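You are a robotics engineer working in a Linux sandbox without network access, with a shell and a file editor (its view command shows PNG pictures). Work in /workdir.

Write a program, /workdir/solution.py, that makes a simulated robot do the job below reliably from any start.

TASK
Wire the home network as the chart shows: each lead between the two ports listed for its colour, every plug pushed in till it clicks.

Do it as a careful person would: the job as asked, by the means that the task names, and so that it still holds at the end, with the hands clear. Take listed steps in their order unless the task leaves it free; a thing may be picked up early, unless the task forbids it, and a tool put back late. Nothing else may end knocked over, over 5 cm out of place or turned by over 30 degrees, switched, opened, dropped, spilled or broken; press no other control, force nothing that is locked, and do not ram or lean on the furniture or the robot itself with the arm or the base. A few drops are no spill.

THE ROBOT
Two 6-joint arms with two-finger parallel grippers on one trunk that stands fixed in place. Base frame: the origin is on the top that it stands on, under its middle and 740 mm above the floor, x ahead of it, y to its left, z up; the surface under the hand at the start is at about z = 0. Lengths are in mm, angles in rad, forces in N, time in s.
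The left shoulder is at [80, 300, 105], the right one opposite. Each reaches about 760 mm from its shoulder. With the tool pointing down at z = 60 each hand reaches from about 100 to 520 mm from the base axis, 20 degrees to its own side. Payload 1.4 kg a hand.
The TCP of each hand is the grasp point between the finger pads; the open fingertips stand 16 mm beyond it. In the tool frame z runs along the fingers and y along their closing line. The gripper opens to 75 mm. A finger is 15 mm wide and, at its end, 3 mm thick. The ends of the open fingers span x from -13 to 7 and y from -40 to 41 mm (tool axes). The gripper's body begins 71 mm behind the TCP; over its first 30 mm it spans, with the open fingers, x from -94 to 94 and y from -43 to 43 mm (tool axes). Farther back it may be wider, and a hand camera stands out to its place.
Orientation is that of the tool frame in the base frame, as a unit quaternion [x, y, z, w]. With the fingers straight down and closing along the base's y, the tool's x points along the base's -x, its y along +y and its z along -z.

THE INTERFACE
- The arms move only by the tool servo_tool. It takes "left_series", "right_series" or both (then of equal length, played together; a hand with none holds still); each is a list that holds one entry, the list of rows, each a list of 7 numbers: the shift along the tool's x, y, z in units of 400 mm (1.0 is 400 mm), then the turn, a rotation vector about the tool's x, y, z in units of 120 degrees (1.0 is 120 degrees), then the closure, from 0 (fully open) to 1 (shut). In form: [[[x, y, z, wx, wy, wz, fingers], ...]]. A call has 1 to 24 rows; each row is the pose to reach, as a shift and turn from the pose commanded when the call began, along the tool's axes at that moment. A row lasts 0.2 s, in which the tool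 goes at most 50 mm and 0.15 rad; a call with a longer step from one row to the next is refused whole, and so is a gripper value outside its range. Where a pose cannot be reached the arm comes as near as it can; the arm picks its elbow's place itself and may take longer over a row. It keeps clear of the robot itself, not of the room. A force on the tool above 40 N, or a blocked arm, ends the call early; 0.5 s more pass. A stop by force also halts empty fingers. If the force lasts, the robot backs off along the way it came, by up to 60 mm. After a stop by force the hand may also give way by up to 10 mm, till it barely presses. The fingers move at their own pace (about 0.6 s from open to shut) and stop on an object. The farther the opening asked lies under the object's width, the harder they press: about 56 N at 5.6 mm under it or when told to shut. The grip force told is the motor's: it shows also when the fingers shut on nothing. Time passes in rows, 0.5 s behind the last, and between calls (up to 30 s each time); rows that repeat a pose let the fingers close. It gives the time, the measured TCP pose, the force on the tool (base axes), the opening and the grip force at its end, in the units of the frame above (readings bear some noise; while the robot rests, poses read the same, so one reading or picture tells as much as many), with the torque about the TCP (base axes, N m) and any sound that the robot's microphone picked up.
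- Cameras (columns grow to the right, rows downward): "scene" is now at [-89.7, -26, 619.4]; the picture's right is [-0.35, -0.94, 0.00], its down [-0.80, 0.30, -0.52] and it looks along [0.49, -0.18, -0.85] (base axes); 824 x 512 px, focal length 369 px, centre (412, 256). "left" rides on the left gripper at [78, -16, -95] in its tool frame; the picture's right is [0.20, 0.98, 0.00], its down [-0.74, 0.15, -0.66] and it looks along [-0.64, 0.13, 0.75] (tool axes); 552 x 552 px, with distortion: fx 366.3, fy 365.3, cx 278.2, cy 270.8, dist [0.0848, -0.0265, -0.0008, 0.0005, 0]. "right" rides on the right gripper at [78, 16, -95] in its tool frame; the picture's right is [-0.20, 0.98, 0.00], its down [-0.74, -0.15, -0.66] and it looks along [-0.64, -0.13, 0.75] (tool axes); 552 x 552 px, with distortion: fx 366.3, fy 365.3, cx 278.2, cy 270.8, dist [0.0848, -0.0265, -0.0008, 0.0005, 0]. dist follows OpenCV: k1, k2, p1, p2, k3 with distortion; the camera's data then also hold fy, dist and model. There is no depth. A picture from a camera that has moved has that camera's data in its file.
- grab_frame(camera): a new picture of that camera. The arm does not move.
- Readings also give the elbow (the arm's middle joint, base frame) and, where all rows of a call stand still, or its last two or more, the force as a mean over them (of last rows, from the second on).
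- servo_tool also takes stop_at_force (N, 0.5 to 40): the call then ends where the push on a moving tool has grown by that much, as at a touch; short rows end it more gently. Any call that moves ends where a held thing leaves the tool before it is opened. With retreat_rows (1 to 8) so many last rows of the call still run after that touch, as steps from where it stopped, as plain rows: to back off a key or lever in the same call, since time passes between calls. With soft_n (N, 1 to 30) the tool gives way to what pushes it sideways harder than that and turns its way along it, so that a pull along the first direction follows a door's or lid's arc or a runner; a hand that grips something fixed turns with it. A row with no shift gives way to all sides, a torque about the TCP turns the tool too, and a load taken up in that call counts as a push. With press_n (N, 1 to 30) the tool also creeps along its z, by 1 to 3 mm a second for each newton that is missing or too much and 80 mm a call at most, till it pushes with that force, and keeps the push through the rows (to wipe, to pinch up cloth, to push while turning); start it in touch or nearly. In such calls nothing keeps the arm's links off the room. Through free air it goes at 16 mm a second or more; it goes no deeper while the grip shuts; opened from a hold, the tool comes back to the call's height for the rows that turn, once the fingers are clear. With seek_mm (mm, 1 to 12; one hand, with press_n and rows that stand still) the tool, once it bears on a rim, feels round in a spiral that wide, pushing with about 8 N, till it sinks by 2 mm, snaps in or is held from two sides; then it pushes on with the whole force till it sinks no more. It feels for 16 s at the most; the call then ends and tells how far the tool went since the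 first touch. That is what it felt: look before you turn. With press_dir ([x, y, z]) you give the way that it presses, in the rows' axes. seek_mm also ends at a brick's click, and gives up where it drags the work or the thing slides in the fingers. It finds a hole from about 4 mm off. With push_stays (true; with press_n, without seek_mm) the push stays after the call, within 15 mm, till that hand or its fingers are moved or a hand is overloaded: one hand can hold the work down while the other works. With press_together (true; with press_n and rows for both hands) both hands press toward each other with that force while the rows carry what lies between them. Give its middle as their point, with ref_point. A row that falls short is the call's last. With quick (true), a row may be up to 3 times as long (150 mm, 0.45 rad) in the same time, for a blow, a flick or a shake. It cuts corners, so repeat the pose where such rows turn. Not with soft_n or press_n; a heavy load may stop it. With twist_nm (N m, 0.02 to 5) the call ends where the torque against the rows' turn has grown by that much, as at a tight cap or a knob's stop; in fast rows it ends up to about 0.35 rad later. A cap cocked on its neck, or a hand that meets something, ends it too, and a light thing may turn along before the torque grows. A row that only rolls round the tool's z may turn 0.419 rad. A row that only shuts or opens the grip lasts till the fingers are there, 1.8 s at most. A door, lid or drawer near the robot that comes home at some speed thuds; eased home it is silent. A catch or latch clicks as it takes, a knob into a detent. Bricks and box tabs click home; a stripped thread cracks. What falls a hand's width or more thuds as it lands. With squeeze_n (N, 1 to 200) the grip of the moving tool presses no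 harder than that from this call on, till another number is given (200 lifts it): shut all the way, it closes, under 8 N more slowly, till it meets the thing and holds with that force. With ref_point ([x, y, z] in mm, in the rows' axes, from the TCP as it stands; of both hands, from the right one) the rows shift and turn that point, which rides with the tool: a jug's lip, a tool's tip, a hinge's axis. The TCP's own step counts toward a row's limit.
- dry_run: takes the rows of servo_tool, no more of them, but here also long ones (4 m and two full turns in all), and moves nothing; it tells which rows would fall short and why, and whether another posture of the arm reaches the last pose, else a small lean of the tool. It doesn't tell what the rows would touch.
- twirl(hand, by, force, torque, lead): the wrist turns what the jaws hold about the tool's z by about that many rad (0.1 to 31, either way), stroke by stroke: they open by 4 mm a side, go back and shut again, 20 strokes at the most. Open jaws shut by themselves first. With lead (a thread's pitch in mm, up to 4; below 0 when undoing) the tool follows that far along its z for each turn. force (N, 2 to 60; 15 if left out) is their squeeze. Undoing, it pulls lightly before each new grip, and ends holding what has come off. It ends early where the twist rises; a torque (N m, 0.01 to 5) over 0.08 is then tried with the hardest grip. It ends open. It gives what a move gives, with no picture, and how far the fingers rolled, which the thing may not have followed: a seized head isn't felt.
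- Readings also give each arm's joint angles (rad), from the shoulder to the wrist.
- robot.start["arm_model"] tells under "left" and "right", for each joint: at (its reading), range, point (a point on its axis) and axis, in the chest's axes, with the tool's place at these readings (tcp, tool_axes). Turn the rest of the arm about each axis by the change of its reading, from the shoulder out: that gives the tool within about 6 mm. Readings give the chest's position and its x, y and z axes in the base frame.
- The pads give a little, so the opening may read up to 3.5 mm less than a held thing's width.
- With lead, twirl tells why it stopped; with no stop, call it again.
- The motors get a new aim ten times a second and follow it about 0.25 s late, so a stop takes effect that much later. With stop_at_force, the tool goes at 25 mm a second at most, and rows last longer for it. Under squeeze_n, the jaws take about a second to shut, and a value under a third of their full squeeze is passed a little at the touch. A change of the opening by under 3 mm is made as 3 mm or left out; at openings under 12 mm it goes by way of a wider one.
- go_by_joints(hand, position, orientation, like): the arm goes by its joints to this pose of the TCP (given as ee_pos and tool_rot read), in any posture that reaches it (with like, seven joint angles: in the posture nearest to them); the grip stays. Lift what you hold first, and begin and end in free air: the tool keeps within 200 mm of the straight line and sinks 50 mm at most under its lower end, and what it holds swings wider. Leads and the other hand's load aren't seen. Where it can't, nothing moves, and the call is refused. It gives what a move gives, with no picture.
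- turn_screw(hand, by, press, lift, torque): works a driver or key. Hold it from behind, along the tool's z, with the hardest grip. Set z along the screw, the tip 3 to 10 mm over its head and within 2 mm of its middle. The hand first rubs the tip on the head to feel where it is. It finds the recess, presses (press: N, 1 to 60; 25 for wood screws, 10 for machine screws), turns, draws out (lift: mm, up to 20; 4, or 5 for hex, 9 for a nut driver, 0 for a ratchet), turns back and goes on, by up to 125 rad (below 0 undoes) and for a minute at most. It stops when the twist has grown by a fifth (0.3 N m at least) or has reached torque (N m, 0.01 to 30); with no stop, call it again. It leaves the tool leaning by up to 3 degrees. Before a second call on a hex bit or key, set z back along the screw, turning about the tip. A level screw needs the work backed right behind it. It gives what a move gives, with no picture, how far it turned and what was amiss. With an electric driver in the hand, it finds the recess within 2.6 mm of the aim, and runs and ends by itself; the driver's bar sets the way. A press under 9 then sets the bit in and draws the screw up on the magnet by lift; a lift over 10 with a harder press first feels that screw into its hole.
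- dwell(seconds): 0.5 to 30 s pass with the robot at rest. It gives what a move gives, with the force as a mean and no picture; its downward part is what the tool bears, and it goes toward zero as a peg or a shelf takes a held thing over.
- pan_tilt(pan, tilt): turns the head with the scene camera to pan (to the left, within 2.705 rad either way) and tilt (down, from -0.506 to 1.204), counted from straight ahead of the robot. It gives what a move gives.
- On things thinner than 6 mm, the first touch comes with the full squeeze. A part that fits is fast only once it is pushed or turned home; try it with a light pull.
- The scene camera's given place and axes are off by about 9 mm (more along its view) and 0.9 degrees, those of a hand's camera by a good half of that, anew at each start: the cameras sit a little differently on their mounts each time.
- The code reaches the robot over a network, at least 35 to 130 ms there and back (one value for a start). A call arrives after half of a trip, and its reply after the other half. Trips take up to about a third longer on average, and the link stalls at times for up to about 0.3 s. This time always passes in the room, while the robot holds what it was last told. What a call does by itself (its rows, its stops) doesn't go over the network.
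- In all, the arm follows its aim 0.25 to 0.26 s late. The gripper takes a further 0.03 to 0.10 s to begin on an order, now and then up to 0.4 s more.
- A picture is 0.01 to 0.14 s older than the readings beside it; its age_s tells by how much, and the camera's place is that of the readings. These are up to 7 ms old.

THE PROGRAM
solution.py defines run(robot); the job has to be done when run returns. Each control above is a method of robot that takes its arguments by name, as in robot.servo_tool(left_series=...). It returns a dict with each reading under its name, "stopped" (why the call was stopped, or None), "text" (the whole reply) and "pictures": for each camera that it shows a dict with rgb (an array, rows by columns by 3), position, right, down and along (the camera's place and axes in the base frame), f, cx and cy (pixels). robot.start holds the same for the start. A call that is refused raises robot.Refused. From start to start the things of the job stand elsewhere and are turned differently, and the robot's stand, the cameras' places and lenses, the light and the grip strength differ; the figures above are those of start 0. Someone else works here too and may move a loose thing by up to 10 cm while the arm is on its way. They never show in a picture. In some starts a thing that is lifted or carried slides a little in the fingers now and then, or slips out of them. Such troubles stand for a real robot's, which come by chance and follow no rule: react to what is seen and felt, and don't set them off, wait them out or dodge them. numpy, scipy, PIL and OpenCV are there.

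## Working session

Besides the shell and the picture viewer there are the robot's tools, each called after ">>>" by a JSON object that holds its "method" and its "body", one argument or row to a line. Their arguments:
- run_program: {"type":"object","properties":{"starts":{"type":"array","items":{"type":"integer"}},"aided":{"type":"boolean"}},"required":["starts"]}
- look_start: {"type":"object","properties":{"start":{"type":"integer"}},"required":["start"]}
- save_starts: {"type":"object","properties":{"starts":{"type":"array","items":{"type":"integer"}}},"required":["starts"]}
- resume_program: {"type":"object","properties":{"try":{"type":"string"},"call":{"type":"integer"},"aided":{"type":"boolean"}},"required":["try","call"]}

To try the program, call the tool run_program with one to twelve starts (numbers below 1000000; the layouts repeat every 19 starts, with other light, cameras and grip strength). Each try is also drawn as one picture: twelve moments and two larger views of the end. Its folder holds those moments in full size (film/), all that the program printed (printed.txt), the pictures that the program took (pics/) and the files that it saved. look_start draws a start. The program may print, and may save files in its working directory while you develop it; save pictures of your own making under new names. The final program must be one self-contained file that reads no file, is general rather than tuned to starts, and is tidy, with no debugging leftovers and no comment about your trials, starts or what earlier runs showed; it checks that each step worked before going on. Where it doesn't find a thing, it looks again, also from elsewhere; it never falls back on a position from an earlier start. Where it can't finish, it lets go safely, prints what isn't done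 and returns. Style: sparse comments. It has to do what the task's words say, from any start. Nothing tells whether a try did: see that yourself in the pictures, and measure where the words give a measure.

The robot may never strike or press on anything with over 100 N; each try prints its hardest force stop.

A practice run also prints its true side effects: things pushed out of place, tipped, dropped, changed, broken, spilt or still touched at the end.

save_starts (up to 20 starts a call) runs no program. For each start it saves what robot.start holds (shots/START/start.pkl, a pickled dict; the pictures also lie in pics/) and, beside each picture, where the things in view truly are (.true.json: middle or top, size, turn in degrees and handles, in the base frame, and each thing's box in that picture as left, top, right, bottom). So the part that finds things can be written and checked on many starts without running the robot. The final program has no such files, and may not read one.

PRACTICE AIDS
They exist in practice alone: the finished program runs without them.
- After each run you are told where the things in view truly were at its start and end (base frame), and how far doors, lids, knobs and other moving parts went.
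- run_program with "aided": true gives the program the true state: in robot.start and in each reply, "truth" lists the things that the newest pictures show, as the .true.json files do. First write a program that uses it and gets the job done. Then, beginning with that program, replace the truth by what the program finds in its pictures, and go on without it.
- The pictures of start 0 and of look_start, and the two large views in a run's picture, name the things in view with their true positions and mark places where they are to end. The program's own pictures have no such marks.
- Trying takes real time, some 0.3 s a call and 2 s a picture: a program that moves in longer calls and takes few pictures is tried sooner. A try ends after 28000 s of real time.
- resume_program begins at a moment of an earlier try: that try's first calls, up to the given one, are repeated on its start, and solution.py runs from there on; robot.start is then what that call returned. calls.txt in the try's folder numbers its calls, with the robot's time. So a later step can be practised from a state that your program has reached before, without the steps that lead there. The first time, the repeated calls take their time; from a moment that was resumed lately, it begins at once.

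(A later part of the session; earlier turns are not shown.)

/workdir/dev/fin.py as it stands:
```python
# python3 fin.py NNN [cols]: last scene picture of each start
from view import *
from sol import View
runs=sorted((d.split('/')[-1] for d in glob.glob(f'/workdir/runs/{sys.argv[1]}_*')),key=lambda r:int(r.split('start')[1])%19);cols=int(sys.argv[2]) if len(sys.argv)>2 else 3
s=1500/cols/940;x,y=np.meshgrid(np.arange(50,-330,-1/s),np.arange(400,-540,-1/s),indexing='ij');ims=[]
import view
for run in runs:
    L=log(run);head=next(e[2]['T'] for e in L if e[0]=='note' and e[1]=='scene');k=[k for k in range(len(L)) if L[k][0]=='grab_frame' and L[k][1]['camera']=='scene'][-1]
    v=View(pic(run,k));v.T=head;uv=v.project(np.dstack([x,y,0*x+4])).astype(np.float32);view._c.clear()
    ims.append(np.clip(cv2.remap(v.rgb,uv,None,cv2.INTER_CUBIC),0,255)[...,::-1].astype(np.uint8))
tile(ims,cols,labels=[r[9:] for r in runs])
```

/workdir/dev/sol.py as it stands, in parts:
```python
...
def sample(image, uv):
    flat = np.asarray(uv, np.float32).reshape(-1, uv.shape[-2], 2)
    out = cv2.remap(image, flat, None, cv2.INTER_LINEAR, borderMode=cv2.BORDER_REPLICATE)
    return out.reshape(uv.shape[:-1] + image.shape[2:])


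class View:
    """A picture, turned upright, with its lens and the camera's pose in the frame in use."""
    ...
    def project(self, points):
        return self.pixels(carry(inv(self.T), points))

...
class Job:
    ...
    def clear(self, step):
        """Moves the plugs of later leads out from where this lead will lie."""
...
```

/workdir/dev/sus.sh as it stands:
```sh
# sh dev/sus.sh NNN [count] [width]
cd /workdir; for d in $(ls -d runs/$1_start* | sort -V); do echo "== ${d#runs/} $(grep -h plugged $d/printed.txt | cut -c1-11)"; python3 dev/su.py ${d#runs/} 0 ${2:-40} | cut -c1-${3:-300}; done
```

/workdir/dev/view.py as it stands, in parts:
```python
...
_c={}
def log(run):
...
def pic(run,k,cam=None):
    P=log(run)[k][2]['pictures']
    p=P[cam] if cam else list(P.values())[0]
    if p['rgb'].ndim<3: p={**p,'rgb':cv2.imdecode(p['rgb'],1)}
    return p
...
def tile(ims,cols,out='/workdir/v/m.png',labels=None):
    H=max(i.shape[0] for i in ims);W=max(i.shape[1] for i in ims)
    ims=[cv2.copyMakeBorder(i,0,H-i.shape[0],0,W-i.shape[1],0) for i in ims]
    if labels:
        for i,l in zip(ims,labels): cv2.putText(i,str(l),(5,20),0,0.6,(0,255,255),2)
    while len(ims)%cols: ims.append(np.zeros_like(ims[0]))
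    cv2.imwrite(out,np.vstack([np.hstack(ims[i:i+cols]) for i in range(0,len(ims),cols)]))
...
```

>>> {"method": "run_program", "body": {
  "starts": [183,184,185,186,187,188,189,190,191,192,193,194]
}}

```text
start 183: the program ran to its end; ended at 1675 s after 964 calls; force stops 0; side effects: none; picture: runs/050_start183/film.png
truly, at the start (base frame, mm): red patch lead middle [266.0, 284.0, 3.0]; red plug middle [364.0, 276.0, 6.0], turned -107.0 degrees; red plug middle [352.0, 238.0, 6.0], turned -107.0 degrees; yellow patch lead middle [360.0, 300.0, 3.0]; yellow plug middle [440.0, 280.0, 6.0], turned -95.0 degrees; yellow plug middle [437.0, 240.0, 6.0], turned -95.0 degrees; green patch lead middle [299.0, -68.0, 3.0]; green plug middle [378.0, 12.0, 6.0], turned -55.0 degrees; green plug middle [401.0, -21.0, 6.0], turned -55.0 degrees; orange patch lead middle [342.0, 211.0, 3.0]; orange plug middle [455.0, 198.0, 6.0], turned -112.0 degrees; orange plug middle [440.0, 161.0, 6.0], turned -112.0 degrees; blue patch lead middle [310.0, 120.0, 3.0]; blue plug middle [422.0, 108.0, 6.0], turned -107.0 degrees; blue plug middle [410.0, 69.0, 6.0], turned -107.0 degrees; pink patch lead middle [335.0, -197.0, 9.0]
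truly, at the end (base frame, mm): red patch lead middle [384.0, 345.0, 16.0]; red plug middle [478.0, 382.0, 28.0], turned -89.0 degrees; red plug middle [478.0, 309.0, 28.0], turned -92.0 degrees; yellow patch lead middle [397.0, 248.0, 21.0]; yellow plug middle [478.0, 202.0, 29.0], turned -90.0 degrees; yellow plug middle [478.0, 272.0, 28.0], turned -89.0 degrees; green patch lead middle [389.0, 17.0, 18.0]; green plug middle [478.0, 140.0, 28.0], turned -88.0 degrees; green plug middle [478.0, -108.0, 28.0], turned -92.0 degrees; orange patch lead middle [377.0, 13.0, 21.0]; orange plug middle [478.0, 109.0, 29.0], turned -90.0 degrees; orange plug middle [478.0, -78.0, 28.0], turned -91.0 degrees; blue patch lead middle [389.0, -47.0, 21.0]; blue plug middle [478.0, 78.0, 28.0], turned -88.0 degrees; blue plug middle [478.0, -171.0, 28.0], turned -91.0 degrees; pink patch lead middle [396.0, -70.0, 21.0]
plugged 18 cpu 135 clock 1633

start 184: the program ran to its end; ended at 1836 s after 1074 calls; force stops 0; side effects: none; picture: runs/050_start184/film.png
truly, at the start (base frame, mm): red patch lead middle [295.0, 224.0, 20.0]; red plug middle [392.0, 219.0, 9.0], turned 177.0 degrees; red plug middle [378.0, 180.0, 7.0], turned -152.0 degrees; yellow patch lead middle [317.0, 263.0, 3.0]; yellow plug middle [397.0, 319.0, 6.0], turned -68.0 degrees; yellow plug middle [413.0, 282.0, 6.0], turned -67.0 degrees; green patch lead middle [228.0, -40.0, 4.0]; green plug middle [341.0, -24.0, 6.0], turned -89.0 degrees; green plug middle [337.0, -53.0, 6.0], turned -86.0 degrees; orange patch lead middle [241.0, 129.0, 3.0]; orange plug middle [352.0, 152.0, 6.0], turned -89.0 degrees; orange plug middle [353.0, 112.0, 6.0], turned -89.0 degrees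; blue patch lead middle [290.0, 9.0, 3.0]; blue plug middle [387.0, 56.0, 6.0], turned -64.0 degrees; blue plug middle [405.0, 20.0, 6.0], turned -64.0 degrees; pink patch lead middle [304.0, -180.0, 3.0]
truly, at the end (base frame, mm): red patch lead middle [334.0, 295.0, 17.0]; red plug middle [428.0, 332.0, 28.0], turned -89.0 degrees; red plug middle [428.0, 258.0, 29.0], turned -91.0 degrees; yellow patch lead middle [334.0, 188.0, 18.0]; yellow plug middle [428.0, 222.0, 28.0], turned -90.0 degrees; yellow plug middle [428.0, 153.0, 29.0], turned -91.0 degrees; green patch lead middle [382.0, -23.0, 19.0]; green plug middle [428.0, 90.0, 28.0], turned -89.0 degrees; green plug middle [428.0, -158.0, 28.0], turned -92.0 degrees; orange patch lead middle [328.0, -38.0, 19.0]; orange plug middle [428.0, 60.0, 28.0], turned -90.0 degrees; orange plug middle [428.0, -128.0, 28.0], turned -89.0 degrees; blue patch lead middle [366.0, -94.0, 24.0]; blue plug middle [428.0, 28.0, 28.0], turned -88.0 degrees; blue plug middle [428.0, -220.0, 28.0], turned -93.0 degrees; pink patch lead middle [340.0, -123.0, 17.0]
plugged 18 cpu 140 clock 1807

start 185: the program ran to its end; ended at 1766 s after 1018 calls; force stops 0; side effects: none; picture: runs/050_start185/film.png
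truly, at the start (base frame, mm): red patch lead middle [365.0, 255.0, 3.0]; red plug middle [462.0, 235.0, 6.0], turned -113.0 degrees; red plug middle [445.0, 199.0, 6.0], turned -115.0 degrees; yellow patch lead middle [258.0, 287.0, 4.0]; yellow plug middle [340.0, 339.0, 6.0], turned -69.0 degrees; yellow plug middle [353.0, 308.0, 6.0], turned -66.0 degrees; green patch lead middle [317.0, -66.0, 3.0]; green plug middle [421.0, -34.0, 6.0], turned -74.0 degrees; green plug middle [431.0, -73.0, 6.0], turned -74.0 degrees; orange patch lead middle [280.0, 125.0, 4.0]; orange plug middle [394.0, 145.0, 6.0], turned -86.0 degrees; orange plug middle [387.0, 123.0, 6.0], turned -79.0 degrees; blue patch lead middle [282.0, 73.0, 4.0]; blue plug middle [393.0, 69.0, 6.0], turned -102.0 degrees; blue plug middle [389.0, 31.0, 6.0], turned -102.0 degrees; pink patch lead middle [337.0, -262.0, 3.0]
truly, at the end (base frame, mm): red patch lead middle [384.0, 295.0, 18.0]; red plug middle [478.0, 332.0, 28.0], turned -90.0 degrees; red plug middle [478.0, 258.0, 29.0], turned -91.0 degrees; yellow patch lead middle [383.0, 188.0, 17.0]; yellow plug middle [478.0, 222.0, 28.0], turned -90.0 degrees; yellow plug middle [478.0, 153.0, 29.0], turned -91.0 degrees; green patch lead middle [391.0, -29.0, 15.0]; green plug middle [478.0, 90.0, 28.0], turned -88.0 degrees; green plug middle [478.0, -158.0, 28.0], turned -92.0 degrees; orange patch lead middle [385.0, -46.0, 29.0]; orange plug middle [478.0, 60.0, 28.0], turned -91.0 degrees; orange plug middle [478.0, -128.0, 28.0], turned -91.0 degrees; blue patch lead middle [388.0, -92.0, 22.0]; blue plug middle [478.0, 28.0, 28.0], turned -89.0 degrees; blue plug middle [478.0, -220.0, 28.0], turned -92.0 degrees; pink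 patch lead middle [389.0, -127.0, 18.0]
plugged 18 cpu 161 clock 1737

start 186: the program ran to its end; ended at 1598 s after 889 calls; force stops 0; side effects: none; picture: runs/050_start186/film.png
truly, at the start (base frame, mm): red patch lead middle [303.0, 148.0, 3.0]; red plug middle [398.0, 174.0, 6.0], turned -86.0 degrees; red plug middle [400.0, 135.0, 6.0], turned -86.0 degrees; yellow patch lead middle [340.0, 288.0, 3.0]; yellow plug middle [436.0, 307.0, 6.0], turned -90.0 degrees; yellow plug middle [436.0, 267.0, 6.0], turned -90.0 degrees; green patch lead middle [306.0, -95.0, 4.0]; green plug middle [405.0, -46.0, 6.0], turned -79.0 degrees; green plug middle [424.0, -101.0, 7.0], turned -84.0 degrees; orange patch lead middle [281.0, 71.0, 3.0]; orange plug middle [393.0, 96.0, 6.0], turned -86.0 degrees; orange plug middle [391.0, 55.0, 6.0], turned -86.0 degrees; blue patch lead middle [316.0, 45.0, 5.0]; blue plug middle [432.0, 17.0, 6.0], turned -111.0 degrees; blue plug middle [401.0, -21.0, 6.0], turned -113.0 degrees; pink patch lead middle [354.0, -295.0, 3.0]
truly, at the end (base frame, mm): red patch lead middle [384.0, 244.0, 18.0]; red plug middle [478.0, 282.0, 28.0], turned -90.0 degrees; red plug middle [478.0, 208.0, 29.0], turned -90.0 degrees; yellow patch lead middle [384.0, 137.0, 18.0]; yellow plug middle [478.0, 172.0, 28.0], turned -90.0 degrees; yellow plug middle [478.0, 103.0, 29.0], turned -90.0 degrees; green patch lead middle [391.0, -88.0, 16.0]; green plug middle [478.0, 40.0, 28.0], turned -88.0 degrees; green plug middle [478.0, -208.0, 28.0], turned -92.0 degrees; orange patch lead middle [388.0, -94.0, 29.0]; orange plug middle [477.0, 10.0, 29.0], turned -90.0 degrees; orange plug middle [478.0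, -177.0, 28.0], turned -92.0 degrees; blue patch lead middle [389.0, -145.0, 23.0]; blue plug middle [478.0, -22.0, 28.0], turned -88.0 degrees; blue plug middle [478.0, -270.0, 28.0], turned -92.0 degrees; pink patch lead middle [388.0, -176.0, 19.0]
plugged 18 cpu 123 clock 1566

start 187: the program ran to its end; ended at 1305 s after 775 calls; force stops 0; side effects: none; picture: runs/050_start187/film.png
truly, at the start (base frame, mm): red patch lead middle [349.0, 224.0, 3.0]; red plug middle [444.0, 248.0, 6.0], turned -88.0 degrees; red plug middle [446.0, 208.0, 6.0], turned -88.0 degrees; yellow patch lead middle [361.0, 321.0, 3.0]; yellow plug middle [445.0, 371.0, 6.0], turned -71.0 degrees; yellow plug middle [458.0, 333.0, 6.0], turned -71.0 degrees; green patch lead middle [316.0, -15.0, 3.0]; green plug middle [426.0, -29.0, 6.0], turned -109.0 degrees; green plug middle [416.0, -68.0, 6.0], turned -109.0 degrees; orange patch lead middle [293.0, 165.0, 3.0]; orange plug middle [406.0, 169.0, 6.0], turned -98.0 degrees; orange plug middle [400.0, 129.0, 6.0], turned -98.0 degrees; blue patch lead middle [313.0, 65.0, 3.0]; blue plug middle [429.0, 65.0, 6.0], turned -97.0 degrees; blue plug middle [417.0, 34.0, 6.0], turned -96.0 degrees; pink patch lead middle [273.0, -249.0, 3.0]
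truly, at the end (base frame, mm): red patch lead middle [384.0, 295.0, 18.0]; red plug middle [478.0, 332.0, 28.0], turned -90.0 degrees; red plug middle [478.0, 258.0, 29.0], turned -91.0 degrees; yellow patch lead middle [384.0, 187.0, 17.0]; yellow plug middle [478.0, 222.0, 28.0], turned -90.0 degrees; yellow plug middle [478.0, 152.0, 29.0], turned -90.0 degrees; green patch lead middle [389.0, -35.0, 18.0]; green plug middle [478.0, 90.0, 28.0], turned -88.0 degrees; green plug middle [478.0, -158.0, 28.0], turned -92.0 degrees; orange patch lead middle [377.0, -35.0, 21.0]; orange plug middle [478.0, 60.0, 29.0], turned -90.0 degrees; orange plug middle [478.0, -128.0, 28.0], turned -91.0 degrees; blue patch lead middle [389.0, -96.0, 21.0]; blue plug middle [478.0, 28.0, 28.0], turned -89.0 degrees; blue plug middle [478.0, -220.0, 28.0], turned -92.0 degrees; pink patch lead middle [389.0, -127.0, 19.0]
plugged 18 cpu 108 clock 1275

start 188: the program ran to its end; ended at 1649 s after 949 calls; force stops 0; side effects: none; picture: runs/050_start188/film.png
truly, at the start (base frame, mm): red patch lead middle [208.0, 223.0, 6.0]; red plug middle [305.0, 218.0, 7.0], turned -107.0 degrees; red plug middle [296.0, 177.0, 7.0], turned -106.0 degrees; yellow patch lead middle [295.0, 244.0, 3.0]; yellow plug middle [375.0, 270.0, 6.0], turned -61.0 degrees; yellow plug middle [394.0, 235.0, 6.0], turned -63.0 degrees; green patch lead middle [286.0, -54.0, 3.0]; green plug middle [395.0, -24.0, 6.0], turned -84.0 degrees; green plug middle [399.0, -63.0, 6.0], turned -84.0 degrees; orange patch lead middle [292.0, 181.0, 3.0]; orange plug middle [400.0, 145.0, 6.0], turned -119.0 degrees; orange plug middle [380.0, 110.0, 6.0], turned -119.0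 degrees; blue patch lead middle [279.0, 69.0, 3.0]; blue plug middle [392.0, 65.0, 6.0], turned -102.0 degrees; blue plug middle [383.0, 26.0, 6.0], turned -102.0 degrees; pink patch lead middle [250.0, -198.0, 3.0]
truly, at the end (base frame, mm): red patch lead middle [340.0, 296.0, 16.0]; red plug middle [428.0, 258.0, 28.0], turned -92.0 degrees; red plug middle [428.0, 332.0, 28.0], turned -89.0 degrees; yellow patch lead middle [340.0, 213.0, 17.0]; yellow plug middle [427.0, 222.0, 28.0], turned -90.0 degrees; yellow plug middle [428.0, 153.0, 29.0], turned -91.0 degrees; green patch lead middle [339.0, -32.0, 15.0]; green plug middle [428.0, 90.0, 28.0], turned -88.0 degrees; green plug middle [428.0, -158.0, 28.0], turned -92.0 degrees; orange patch lead middle [327.0, -33.0, 18.0]; orange plug middle [428.0, 59.0, 28.0], turned -90.0 degrees; orange plug middle [428.0, -128.0, 28.0], turned -92.0 degrees; blue patch lead middle [339.0, -97.0, 20.0]; blue plug middle [428.0, 28.0, 28.0], turned -88.0 degrees; blue plug middle [428.0, -220.0, 28.0], turned -92.0 degrees; pink patch lead middle [353.0, -127.0, 24.0]
plugged 18 cpu 118 clock 1620

start 189: the program ran to its end; ended at 2293 s after 1306 calls; force stops 1, the hardest at 46 N; side effects: none; picture: runs/050_start189/film.png
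truly, at the start (base frame, mm): red patch lead middle [253.0, 301.0, 3.0]; red plug middle [346.0, 270.0, 6.0], turned -121.0 degrees; red plug middle [325.0, 235.0, 6.0], turned -121.0 degrees; yellow patch lead middle [365.0, 295.0, 3.0]; yellow plug middle [451.0, 308.0, 6.0], turned -75.0 degrees; yellow plug middle [462.0, 269.0, 6.0], turned -75.0 degrees; green patch lead middle [311.0, 14.0, 3.0]; green plug middle [421.0, 41.0, 6.0], turned -87.0 degrees; green plug middle [423.0, 1.0, 6.0], turned -87.0 degrees; orange patch lead middle [327.0, 133.0, 4.0]; orange plug middle [420.0, 207.0, 6.0], turned -59.0 degrees; orange plug middle [430.0, 163.0, 6.0], turned -58.0 degrees; blue patch lead middle [279.0, 102.0, 3.0]; blue plug middle [393.0, 116.0, 6.0], turned -92.0 degrees; blue plug middle [385.0, 60.0, 6.0], turned -101.0 degrees; pink patch lead middle [272.0, -173.0, 3.0]
truly, at the end (base frame, mm): red patch lead middle [384.0, 344.0, 16.0]; red plug middle [478.0, 382.0, 28.0], turned -89.0 degrees; red plug middle [478.0, 308.0, 28.0], turned -91.0 degrees; yellow patch lead middle [391.0, 229.0, 18.0]; yellow plug middle [478.0, 203.0, 28.0], turned -90.0 degrees; yellow plug middle [478.0, 272.0, 28.0], turned -89.0 degrees; green patch lead middle [398.0, 25.0, 17.0]; green plug middle [478.0, 140.0, 27.0], turned -88.0 degrees; green plug middle [478.0, -108.0, 28.0], turned -92.0 degrees; orange patch lead middle [422.0, 9.0, 29.0]; orange plug middle [478.0, 110.0, 29.0], turned -92.0 degrees; orange plug middle [478.0, -78.0, 28.0], turned -91.0 degrees; blue patch lead middle [394.0, -42.0, 23.0]; blue plug middle [478.0, -170.0, 28.0], turned -92.0 degrees; blue plug middle [478.0, 78.0, 28.0], turned -88.0 degrees; pink patch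 lead middle [411.0, -80.0, 24.0]
plugged 18 cpu 158 clock 2265

start 190: the program ran to its end; ended at 1488 s after 865 calls; force stops 0; side effects: none; picture: runs/050_start190/film.png
truly, at the start (base frame, mm): red patch lead middle [334.0, 148.0, 3.0]; red plug middle [429.0, 173.0, 6.0], turned -87.0 degrees; red plug middle [431.0, 133.0, 6.0], turned -87.0 degrees; yellow patch lead middle [327.0, 272.0, 3.0]; yellow plug middle [419.0, 305.0, 6.0], turned -83.0 degrees; yellow plug middle [424.0, 265.0, 6.0], turned -83.0 degrees; green patch lead middle [349.0, -147.0, 3.0]; green plug middle [441.0, -82.0, 6.0], turned -65.0 degrees; green plug middle [458.0, -118.0, 6.0], turned -65.0 degrees; orange patch lead middle [284.0, 70.0, 3.0]; orange plug middle [396.0, 84.0, 6.0], turned -93.0 degrees; orange plug middle [394.0, 44.0, 6.0], turned -93.0 degrees; blue patch lead middle [275.0, 3.0, 3.0]; blue plug middle [388.0, 8.0, 6.0], turned -98.0 degrees; blue plug middle [383.0, -32.0, 6.0], turned -98.0 degrees; pink patch lead middle [210.0, -282.0, 3.0]
truly, at the end (base frame, mm): red patch lead middle [384.0, 244.0, 17.0]; red plug middle [478.0, 282.0, 28.0], turned -89.0 degrees; red plug middle [478.0, 208.0, 28.0], turned -90.0 degrees; yellow patch lead middle [384.0, 137.0, 17.0]; yellow plug middle [478.0, 172.0, 28.0], turned -90.0 degrees; yellow plug middle [478.0, 103.0, 29.0], turned -90.0 degrees; green patch lead middle [388.0, -85.0, 17.0]; green plug middle [478.0, 40.0, 28.0], turned -88.0 degrees; green plug middle [478.0, -208.0, 28.0], turned -92.0 degrees; orange patch lead middle [377.0, -84.0, 21.0]; orange plug middle [478.0, 10.0, 28.0], turned -90.0 degrees; orange plug middle [478.0, -178.0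, 28.0], turned -91.0 degrees; blue patch lead middle [388.0, -146.0, 22.0]; blue plug middle [478.0, -22.0, 28.0], turned -88.0 degrees; blue plug middle [477.0, -270.0, 28.0], turned -93.0 degrees; pink patch lead middle [389.0, -177.0, 19.0]
plugged 18 cpu 121 clock 1457

start 191: the program ran to its end; ended at 1694 s after 975 calls; force stops 0; side effects: none; picture: runs/050_start191/film.png
truly, at the start (base frame, mm): red patch lead middle [249.0, 241.0, 5.0]; red plug middle [344.0, 231.0, 6.0], turned -109.0 degrees; red plug middle [338.0, 194.0, 6.0], turned -108.0 degrees; yellow patch lead middle [263.0, 292.0, 5.0]; yellow plug middle [360.0, 320.0, 6.0], turned -84.0 degrees; yellow plug middle [358.0, 282.0, 6.0], turned -83.0 degrees; green patch lead middle [160.0, 8.0, 3.0]; green plug middle [268.0, -23.0, 6.0], turned -115.0 degrees; green plug middle [251.0, -59.0, 6.0], turned -116.0 degrees; orange patch lead middle [210.0, 140.0, 3.0]; orange plug middle [322.0, 152.0, 6.0], turned -94.0 degrees; orange plug middle [319.0, 112.0, 6.0], turned -94.0 degrees; blue patch lead middle [184.0, 38.0, 7.0]; blue plug middle [291.0, 73.0, 6.0], turned -82.0 degrees; blue plug middle [297.0, 35.0, 7.0], turned -83.0 degrees; pink patch lead middle [236.0, -245.0, 3.0]
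truly, at the end (base frame, mm): red patch lead middle [292.0, 267.0, 15.0]; red plug middle [378.0, 331.0, 28.0], turned -88.0 degrees; red plug middle [378.0, 258.0, 28.0], turned -89.0 degrees; yellow patch lead middle [292.0, 217.0, 18.0]; yellow plug middle [378.0, 222.0, 28.0], turned -92.0 degrees; yellow plug middle [377.0, 153.0, 28.0], turned -92.0 degrees; green patch lead middle [341.0, -21.0, 24.0]; green plug middle [378.0, -158.0, 28.0], turned -92.0 degrees; green plug middle [378.0, 90.0, 28.0], turned -89.0 degrees; orange patch lead middle [277.0, -34.0, 21.0]; orange plug middle [378.0, 59.0, 28.0], turned -89.0 degrees; orange plug middle [378.0, -128.0, 28.0], turned -91.0 degrees; blue patch lead middle [290.0, -99.0, 24.0]; blue plug middle [378.0, 28.0, 28.0], turned -89.0 degrees; blue plug middle [378.0, -221.0, 28.0], turned -90.0 degrees; pink patch lead middle [307.0, -126.0, 23.0]
plugged 18 cpu 155 clock 1666

start 192: the program ran to its end; ended at 1526 s after 904 calls; force stops 0; side effects: none; picture: runs/050_start192/film.png
truly, at the start (base frame, mm): red patch lead middle [260.0, 237.0, 5.0]; red plug middle [348.0, 284.0, 6.0], turned -73.0 degrees; red plug middle [357.0, 244.0, 6.0], turned -74.0 degrees; yellow patch lead middle [190.0, 345.0, 3.0]; yellow plug middle [288.0, 353.0, 6.0], turned -97.0 degrees; yellow plug middle [283.0, 313.0, 6.0], turned -97.0 degrees; green patch lead middle [214.0, 1.0, 3.0]; green plug middle [323.0, 31.0, 6.0], turned -86.0 degrees; green plug middle [325.0, -15.0, 6.0], turned -87.0 degrees; orange patch lead middle [246.0, 184.0, 5.0]; orange plug middle [356.0, 201.0, 6.0], turned -92.0 degrees; orange plug middle [358.0, 160.0, 6.0], turned -91.0 degrees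; blue patch lead middle [290.0, 38.0, 4.0]; blue plug middle [408.0, 34.0, 6.0], turned -100.0 degrees; blue plug middle [387.0, -11.0, 6.0], turned -102.0 degrees; pink patch lead middle [200.0, -230.0, 3.0]
truly, at the end (base frame, mm): red patch lead middle [340.0, 347.0, 20.0]; red plug middle [428.0, 382.0, 29.0], turned -90.0 degrees; red plug middle [428.0, 308.0, 28.0], turned -91.0 degrees; yellow patch lead middle [334.0, 237.0, 18.0]; yellow plug middle [428.0, 272.0, 28.0], turned -90.0 degrees; yellow plug middle [428.0, 202.0, 29.0], turned -90.0 degrees; green patch lead middle [339.0, 16.0, 16.0]; green plug middle [428.0, 140.0, 28.0], turned -88.0 degrees; green plug middle [428.0, -108.0, 28.0], turned -92.0 degrees; orange patch lead middle [329.0, 28.0, 18.0]; orange plug middle [428.0, 110.0, 28.0], turned -91.0 degrees; orange plug middle [428.0, -77.0, 28.0], turned -92.0 degrees; blue patch lead middle [361.0, -44.0, 30.0]; blue plug middle [428.0, -170.0, 28.0], turned -92.0 degrees; blue plug middle [427.0, 78.0, 28.0], turned -89.0 degrees; pink patch lead middle [339.0, -77.0, 18.0]
plugged 18 cpu 123 clock 1496

start 193: the program ran to its end; ended at 1975 s after 1156 calls; force stops 0; side effects: none; picture: runs/050_start193/film.png
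truly, at the start (base frame, mm): red patch lead middle [300.0, 239.0, 3.0]; red plug middle [397.0, 226.0, 6.0], turned -110.0 degrees; red plug middle [384.0, 188.0, 6.0], turned -110.0 degrees; yellow patch lead middle [298.0, 328.0, 3.0]; yellow plug middle [395.0, 312.0, 6.0], turned -111.0 degrees; yellow plug middle [380.0, 275.0, 6.0], turned -111.0 degrees; green patch lead middle [272.0, -71.0, 3.0]; green plug middle [380.0, -38.0, 6.0], turned -83.0 degrees; green plug middle [385.0, -78.0, 6.0], turned -83.0 degrees; orange patch lead middle [337.0, 143.0, 4.0]; orange plug middle [447.0, 154.0, 7.0], turned 102.0 degrees; orange plug middle [443.0, 126.0, 6.0], turned 73.0 degrees; blue patch lead middle [349.0, 57.0, 3.0]; blue plug middle [457.0, 35.0, 6.0], turned -111.0 degrees; blue plug middle [452.0, 10.0, 6.0], turned -107.0 degrees; pink patch lead middle [213.0, -183.0, 3.0]
truly, at the end (base frame, mm): red patch lead middle [383.0, 295.0, 16.0]; red plug middle [477.0, 332.0, 28.0], turned -90.0 degrees; red plug middle [478.0, 258.0, 28.0], turned -91.0 degrees; yellow patch lead middle [384.0, 187.0, 17.0]; yellow plug middle [478.0, 222.0, 28.0], turned -90.0 degrees; yellow plug middle [478.0, 153.0, 29.0], turned -90.0 degrees; green patch lead middle [389.0, -34.0, 18.0]; green plug middle [478.0, 90.0, 28.0], turned -88.0 degrees; green plug middle [478.0, -158.0, 28.0], turned -92.0 degrees; orange patch lead middle [390.0, -33.0, 23.0]; orange plug middle [478.0, -128.0, 28.0], turned -92.0 degrees; orange plug middle [478.0, 60.0, 29.0], turned -90.0 degrees; blue patch lead middle [389.0, -94.0, 22.0]; blue plug middle [478.0, 28.0, 28.0], turned -88.0 degrees; blue plug middle [478.0, -220.0, 28.0], turned -92.0 degrees; pink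 patch lead middle [389.0, -127.0, 18.0]
plugged 18 cpu 170 clock 1945

start 194: the program ran to its end; ended at 1612 s after 969 calls; force stops 0; side effects: none; picture: runs/050_start194/film.png
truly, at the start (base frame, mm): red patch lead middle [186.0, 360.0, 3.0]; red plug middle [283.0, 345.0, 6.0], turned -111.0 degrees; red plug middle [269.0, 308.0, 6.0], turned -111.0 degrees; yellow patch lead middle [278.0, 477.0, 5.0]; yellow plug middle [363.0, 444.0, 6.0], turned -123.0 degrees; yellow plug middle [341.0, 411.0, 6.0], turned -123.0 degrees; green patch lead middle [182.0, 17.0, 3.0]; green plug middle [274.0, 82.0, 6.0], turned -65.0 degrees; green plug middle [291.0, 46.0, 6.0], turned -65.0 degrees; orange patch lead middle [237.0, 214.0, 3.0]; orange plug middle [344.0, 250.0, 6.0], turned -82.0 degrees; orange plug middle [350.0, 211.0, 6.0], turned -82.0 degrees; blue patch lead middle [231.0, 145.0, 3.0]; blue plug middle [339.0, 175.0, 6.0], turned -85.0 degrees; blue plug middle [343.0, 135.0, 6.0], turned -85.0 degrees; pink patch lead middle [242.0, -160.0, 3.0]
truly, at the end (base frame, mm): red patch lead middle [284.0, 395.0, 16.0]; red plug middle [378.0, 432.0, 28.0], turned -89.0 degrees; red plug middle [378.0, 358.0, 28.0], turned -91.0 degrees; yellow patch lead middle [288.0, 290.0, 21.0]; yellow plug middle [378.0, 322.0, 28.0], turned -89.0 degrees; yellow plug middle [377.0, 253.0, 29.0], turned -91.0 degrees; green patch lead middle [289.0, 66.0, 16.0]; green plug middle [378.0, 190.0, 28.0], turned -88.0 degrees; green plug middle [378.0, -58.0, 28.0], turned -92.0 degrees; orange patch lead middle [277.0, 62.0, 19.0]; orange plug middle [378.0, 160.0, 28.0], turned -90.0 degrees; orange plug middle [378.0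, -27.0, 28.0], turned -92.0 degrees; blue patch lead middle [289.0, 4.0, 20.0]; blue plug middle [378.0, 128.0, 28.0], turned -88.0 degrees; blue plug middle [378.0, -120.0, 28.0], turned -92.0 degrees; pink patch lead middle [289.0, -27.0, 18.0]
plugged 18 cpu 142 clock 1584
```

```bash
cd /workdir; sh dev/sus.sh 050 2>&1 | cut -c1-260 | head -60; cd dev; python fin.py 050 3
```

```text
== 050_start183 plugged 18 
ok 141 gre>lay pur>sw7 pur>paC blu>lay gre>paB
429 green L <-185 -34 6|87 -1> light h-25 w13.9 LEAN<-92 -16 6|55 0> BEAR13.9 held<30 -0 14|-0 -14> STATION<-185 -205 110|-103 -30> SPIN00 w11.0 w13.5 STUDY l3.5 l3.7 > sw3*
ok 534 pin>sw6
587 pink R <-111 -216 3|-34 2> room-0.8 w15.4 BEAR15.4 > paE*
642 teal R <-6 -457 5|-35 -2> L w13.9 > sw8*
696 teal R <-83 -265 5|-46 -2> at5 room-0.8 COV L L L w12.5@12 !!pick:grip missed
729 teal R <-73 -260 5|-45 -2> h22 room-1.7 COV L L l0.6 w13.9@3 STUDY l3.1 l3.6 > seLAN*
795 black R <-130 -354 2|-6 1> w15.6 > baUSB,,.*
ok 850 bla>seUSB
910 blue R <-166 9 15|-1 -9> at12 w13.9@7 STATION<-185 20 110|104 -30> SPIN00 w11.0 w13.7 STUDY l2.1 l2.9 > paD,,.,,.,,.,,.,,.,...,, push*
1190 blue R <-4 -270 6|-11 20> !!fingers:no room for fing
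1207 blue R <-4 -270 6|-11 20> h22 !!fingers:no room for fing
1221 blue FETCH <-4 -270 6|-11 20> w3.0 lay<-232 -48 6|100 0>
ok 1253 blu>sw5
1314 orange L <-27 58 6|-22 -2> !!fingers:no room for fing
1322 orange L <-27 58 6|-22 -2> h22 !!fingers:no room for fing
1327 orange FETCH <-27 58 6|-22 -2> w3.8 lay<-164 68 6|0 0>
ok 1441 ora>paA ora>sw4 yel>lay red>moLAN
1791 red L <-127 138 7|-74 -2> room2.6 w13.9 > fiWAN*
1854 yellow L <-82 158 5|31 -1> at12 w13.9 > fiLAN,,.,...,, push*
1983 yellow L <-74 116 3|-64 1> l0.6 w16.7 BEAR16.5 w13.5@9 STUDY l2.7 l2.0 > sw1* short:sw7=8.22
== 050_start184 plugged 18 
149 green R <-75 -68 6|0 -1> at6 shallow w13.4@6 lay<-240 0 6|0 0>
ok 194 pin>lay pur>sw7 pur>paC blu>lay
446 green R <-94 -69 5|42 1> at5 room-0.8 L w13.6@6 > paB*
508 green R <-219 55 2|93 -0> at12 COV w13.8 !!turn_over:is held too near lay<-132 4 6|70 0>
566 green R <-134 5 2|71 -2> at12 shallow room0.7 COV w13.8@6 STATION<-185 -5 110|90 -30> SPIN00 w0.0 w10.7 w13.4 STUDY l3.0 l3.0 > sw3*
675 pink R <-161 -265 8|-18 -0> at6 shallow w13.4@6 > sw6*
ok 727 pin>paE tea>sw8
840 teal R <-139 -399 2|-89 -3> at12 w15.6 BEAR13.8 lay<-136 -304 6|-70 0>
ok 892 tea>lay bla>baUSB
993 black R <-88 -332 3|58 0> w15.6 > seUSB,,.,,.,,*,
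ok 1052 tea>seLAN
1115 blue FETCH <-61 -8 6|54 -0> w3.9@6 lay<-168 -4 6|0 0>
1145 blue R <-156 0 4|7 -0> room-0.8 l0.2 w13.8 l0.3 STUDY l0.3 l0.2 STATION<-185 20 110|90 -30> SPIN10 w11.1 w11.2 SPIN10 w12.2 w13.4 STUDY l3.1 l3.2 > paD*
1259 blue R <-192 -130 12|94 2> l0.3 w13.9@5 l0.5 STUDY l0.4 l0.6 STATION<-150 -155 110|76 -30> SPIN10 w7.1 w11.4 SPIN10 w10.7 w13.3 STUDY l3.0 l2.3 > sw5*
ok 1376 ora>paA ora>sw4 yel>lay
1539 yellow L <-132 217 4|25 -2> COV w13.9 l0.5 lay<-108 136 6|0 0>
1592 red L <-51 176 5|5 -1> l0.5 w11.7 STATION<-150 70 110|-76 -30> SPIN01 w11.1 w13.9 STUDY l3.2 l3.5 > moLAN,,.,,.,,.*
1709 red L <-228 144 2|-104 -1> COV !!descend:fingers met some
1755 red L <-229 144 2|-104 -0> h22 at8 COV !!descend:fingers met some
1787 red L <-229 145 2|-105 -1> light w13.9 lay<-72 136 6|-55 0>
ok 1825 red>fiWAN yel>fiLAN
1926 yellow L <-52 61 4|-45 -3> w13.8 > sw1,,..*
== 050_start185 plugged 18 
ok 145 gre>lay pur>sw7
269 purple R <-138 -226 3|-49 -3> w13.9 > paC,,.*
ok 333 blu>lay blu>lay gre>paB
495 green L <-171 -42 4|83 -1> light h-25 w13.9 l1.0 LEAN<-92 0 6|55 0> BEAR13.9 held<36 0 15|0 -15> STATION<-185 -155 110|-103 -30> SPIN00 w11.0 w13.7 STUDY l3.4 l3.4 > sw3*
ok 603 pin>sw6
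655 pink R <-30 -276 2|-39 3> !!fingers:no room for fing
ok 663 pin>lay pin>paE
759 teal R <-166 -426 4|-13 -2> w15.0 BEAR13.9 > sw8..*
1495 black FETCH <-71 -171 4|-92 0> !!fetch:cord is out of r
1495 black FETCH <2 -105 7|-31 5> w4.0 lay<-112 -348 4|0 0>
1797 black FETCH <-123 -182 5|99 0> w3.8 lay<-92 -360 4|0 0> [next CROSSED]
1865 black R <-262 -275 4|129 0> h-22 w16.7 BEAR16.5 lay<-92 -316 4|0 0> [next CROSSED]
ok 1914 bla>seUSB
2043 black R <-90 -296 0|105 -1> at12 w17.7 BEAR17.3 !!turn_over:is held too near lay<-196 -224 4|100 0>
```

View /workdir/v/m.png

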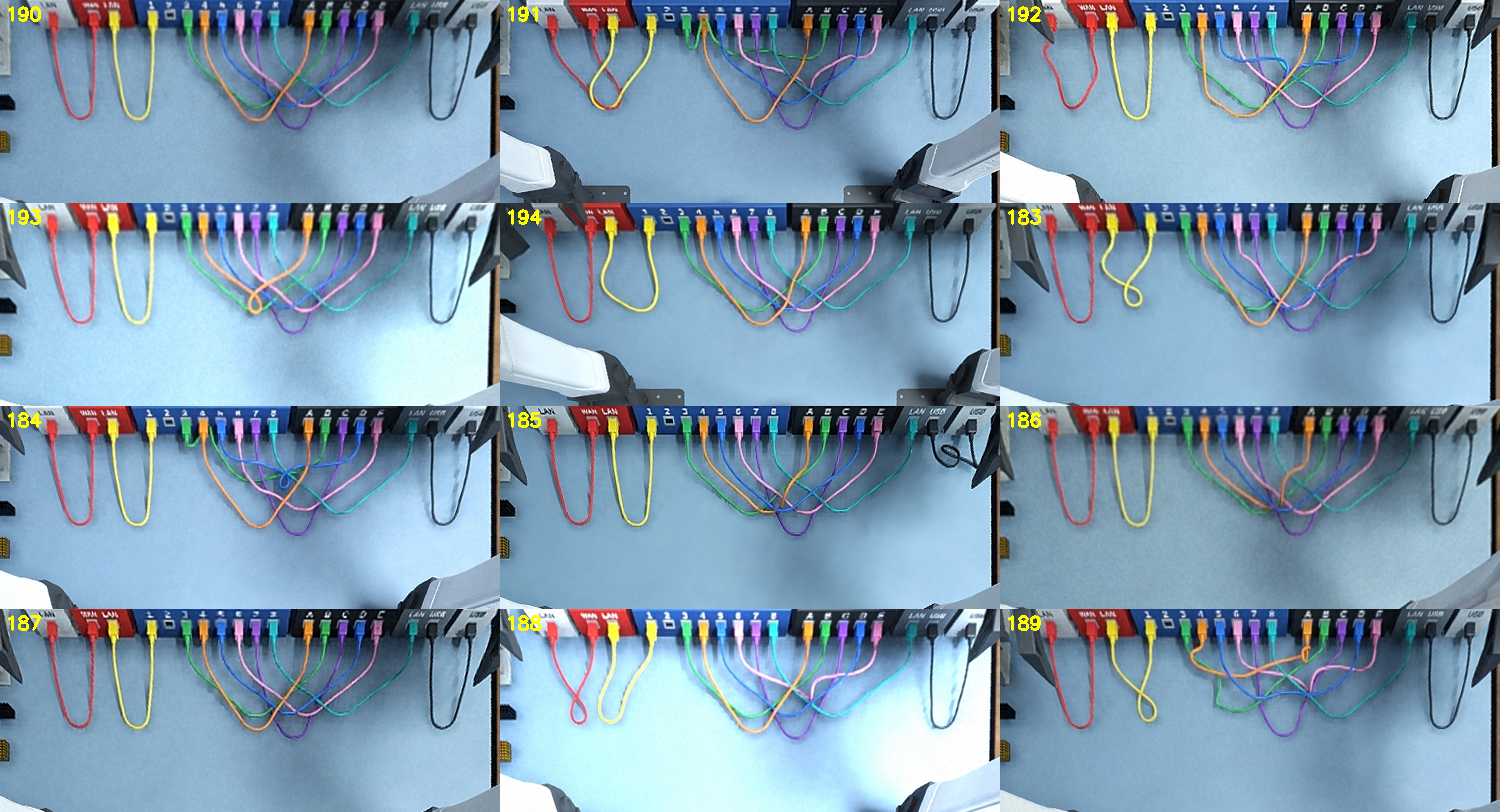

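```bash
cd /workdir && grep -H shortfall runs/050_*/trace.txt | awk '$(NF-1)=="inf" || $(NF-1)+0>2.8' | cut -c15-120; grep "switch 7" runs/050_start183/trace.txt | grep shortfall; grep -H -E "heard|BUG|mend" runs/050_*/trace.txt | cut -c15-140; grep -B12 -A8 STOP runs/050_start189/trace.txt | cut -c1-170; grep -h MISHAP runs/050_*/trace.txt | grep -E "^ *[0-9]+ +[0-9]+  (plug_end|clear| move_plug)" | awk '{$1=$2=$3="";print}' | sort | uniq -c | sort -rn
cd dev; cat > an74.py <<'E'
from view import *
import json
O={0:(504,1),1:(407,42),2:(445,107),3:(503,39),4:(410,146),5:(434,45),6:(441,135),7:(434,47),8:(490,113),9:(453,33),10:(457,47),11:(492,99),12:(505,85),13:(457,53),14:(484,58),15:(493,11),16:(493,58),17:(449,39),18:(494,98)}
from sol import *
import view as V
ims=[];lab=[]
runs=[d.split('/')[-1] for d in sorted(glob.glob('/workdir/runs/0[45][0789]_*'))[::-1] if int(d.split('/')[-1][:3])>=47]
for lay in range(19):
    run=next((r for r in runs if int(r[9:])%19==lay),None)
    if not run: print('none',lay);continue
    L=log(run);n=next(e for e in L if e[0]=='note' and e[1]=='scene')[2]
    v=View(pic(run,n['k']));v.T=n['T']
    z,y=np.mgrid[330:40:-1.25,190:-290:-1.6]
    ims.append(np.ascontiguousarray(sample(v.rgb,v.project(np.dstack([0*y+190,y,z])))[...,::-1].astype(np.uint8)));lab.append(lay);V._c.clear()
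tile(ims,5,labels=lab)
E
python an74.py
```

```text
183/trace.txt:2093 1633   shortfall purple switch 7 -> 8.22 k=2089
183/trace.txt:2100 1633   shortfall purple switch 7 -> 2.83 k=2096
185/trace.txt:2912 1737   shortfall orange switch 4 -> inf k=2908
186/trace.txt: 937  767   shortfall teal server LAN -> inf k=933
189/trace.txt:2167 1866   shortfall red modem LAN -> inf k=2163
190/trace.txt: 892  747   shortfall black server USB -> inf k=888
192/trace.txt:1138  990   shortfall orange switch 4 -> inf k=1134
193/trace.txt:1452 1000   shortfall blue panel D -> inf k=1448
193/trace.txt:1834 1154   shortfall blue panel D -> inf k=1830
2093 1633   shortfall purple switch 7 -> 8.22 k=2089
2100 1633   shortfall purple switch 7 -> 2.83 k=2096
1298 1142    overview  -> None k=1297
1298 1142    cord orange -> . 450 [-96.44 41.23] [-91.66 46.62]
1309 1142   locate -> (<-99.9 60.3 4.6 | 81 1 -3>,<-73.9 39.2 9.3 | 54 -6 -1>) 
1309 1142    cord orange <-99.9 60.3 4.6 | 81 1 -3> -> . 414 [-102.91 15.19] [-98.70 37.49]
1309 1142   move_plug orange <-73.9 39.2 9.3 | 54 -6 -1> <-99.9 60.3 4.6 | 81 1 -3>
1309 1142    pick L orange <-73.9 39.2 9.3 | 54 -6 -1> (0.52,0.00) False
1323 1142     fingers -> (3,False,-2.50,19.80,0.69) COVERED
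1328 1142     latch_up -> 0.55 
1331 1166     shut L 4 -> None w 13.9 z -0.4
1333 1169     shut L 20 -> None w 13.3 z -0.2
1337 1169     refit L -> (<-70.7 37.7 8.6 | 55 -5 0>,0.68) held <33.2 -0.1 9.0 | -0 -5 0>
1337 1169     latch_up -> 0.53 
1339 1176    play -> False STOP stopped in row 21 (left hand): the force on the tool passed its limit at 46 N (the readings are from after the stop); the commanded pose i
1339 1176   move_plug MISHAP the arm was stopped
1339 1176  plug_end MISHAP the arm was stopped
1339 1176  put_down L
1340 1177    align L -> None 
1342 1181   lay L <-168.0 68.0 6.0 | 0 0 0>
1343 1182     align L -> None 
1345 1186     align L -> None 
1347 1189  plug_end orange 3
      5    MISHAP the plug missed its port
      4    MISHAP the plug is held too near its nose
      3    MISHAP the fingers met something
      2    MISHAP the grip missed, or caught another cord as well
      2    MISHAP the grip missed
      2    MISHAP the arm was stopped
      1    MISHAP the plug is not in its port
```

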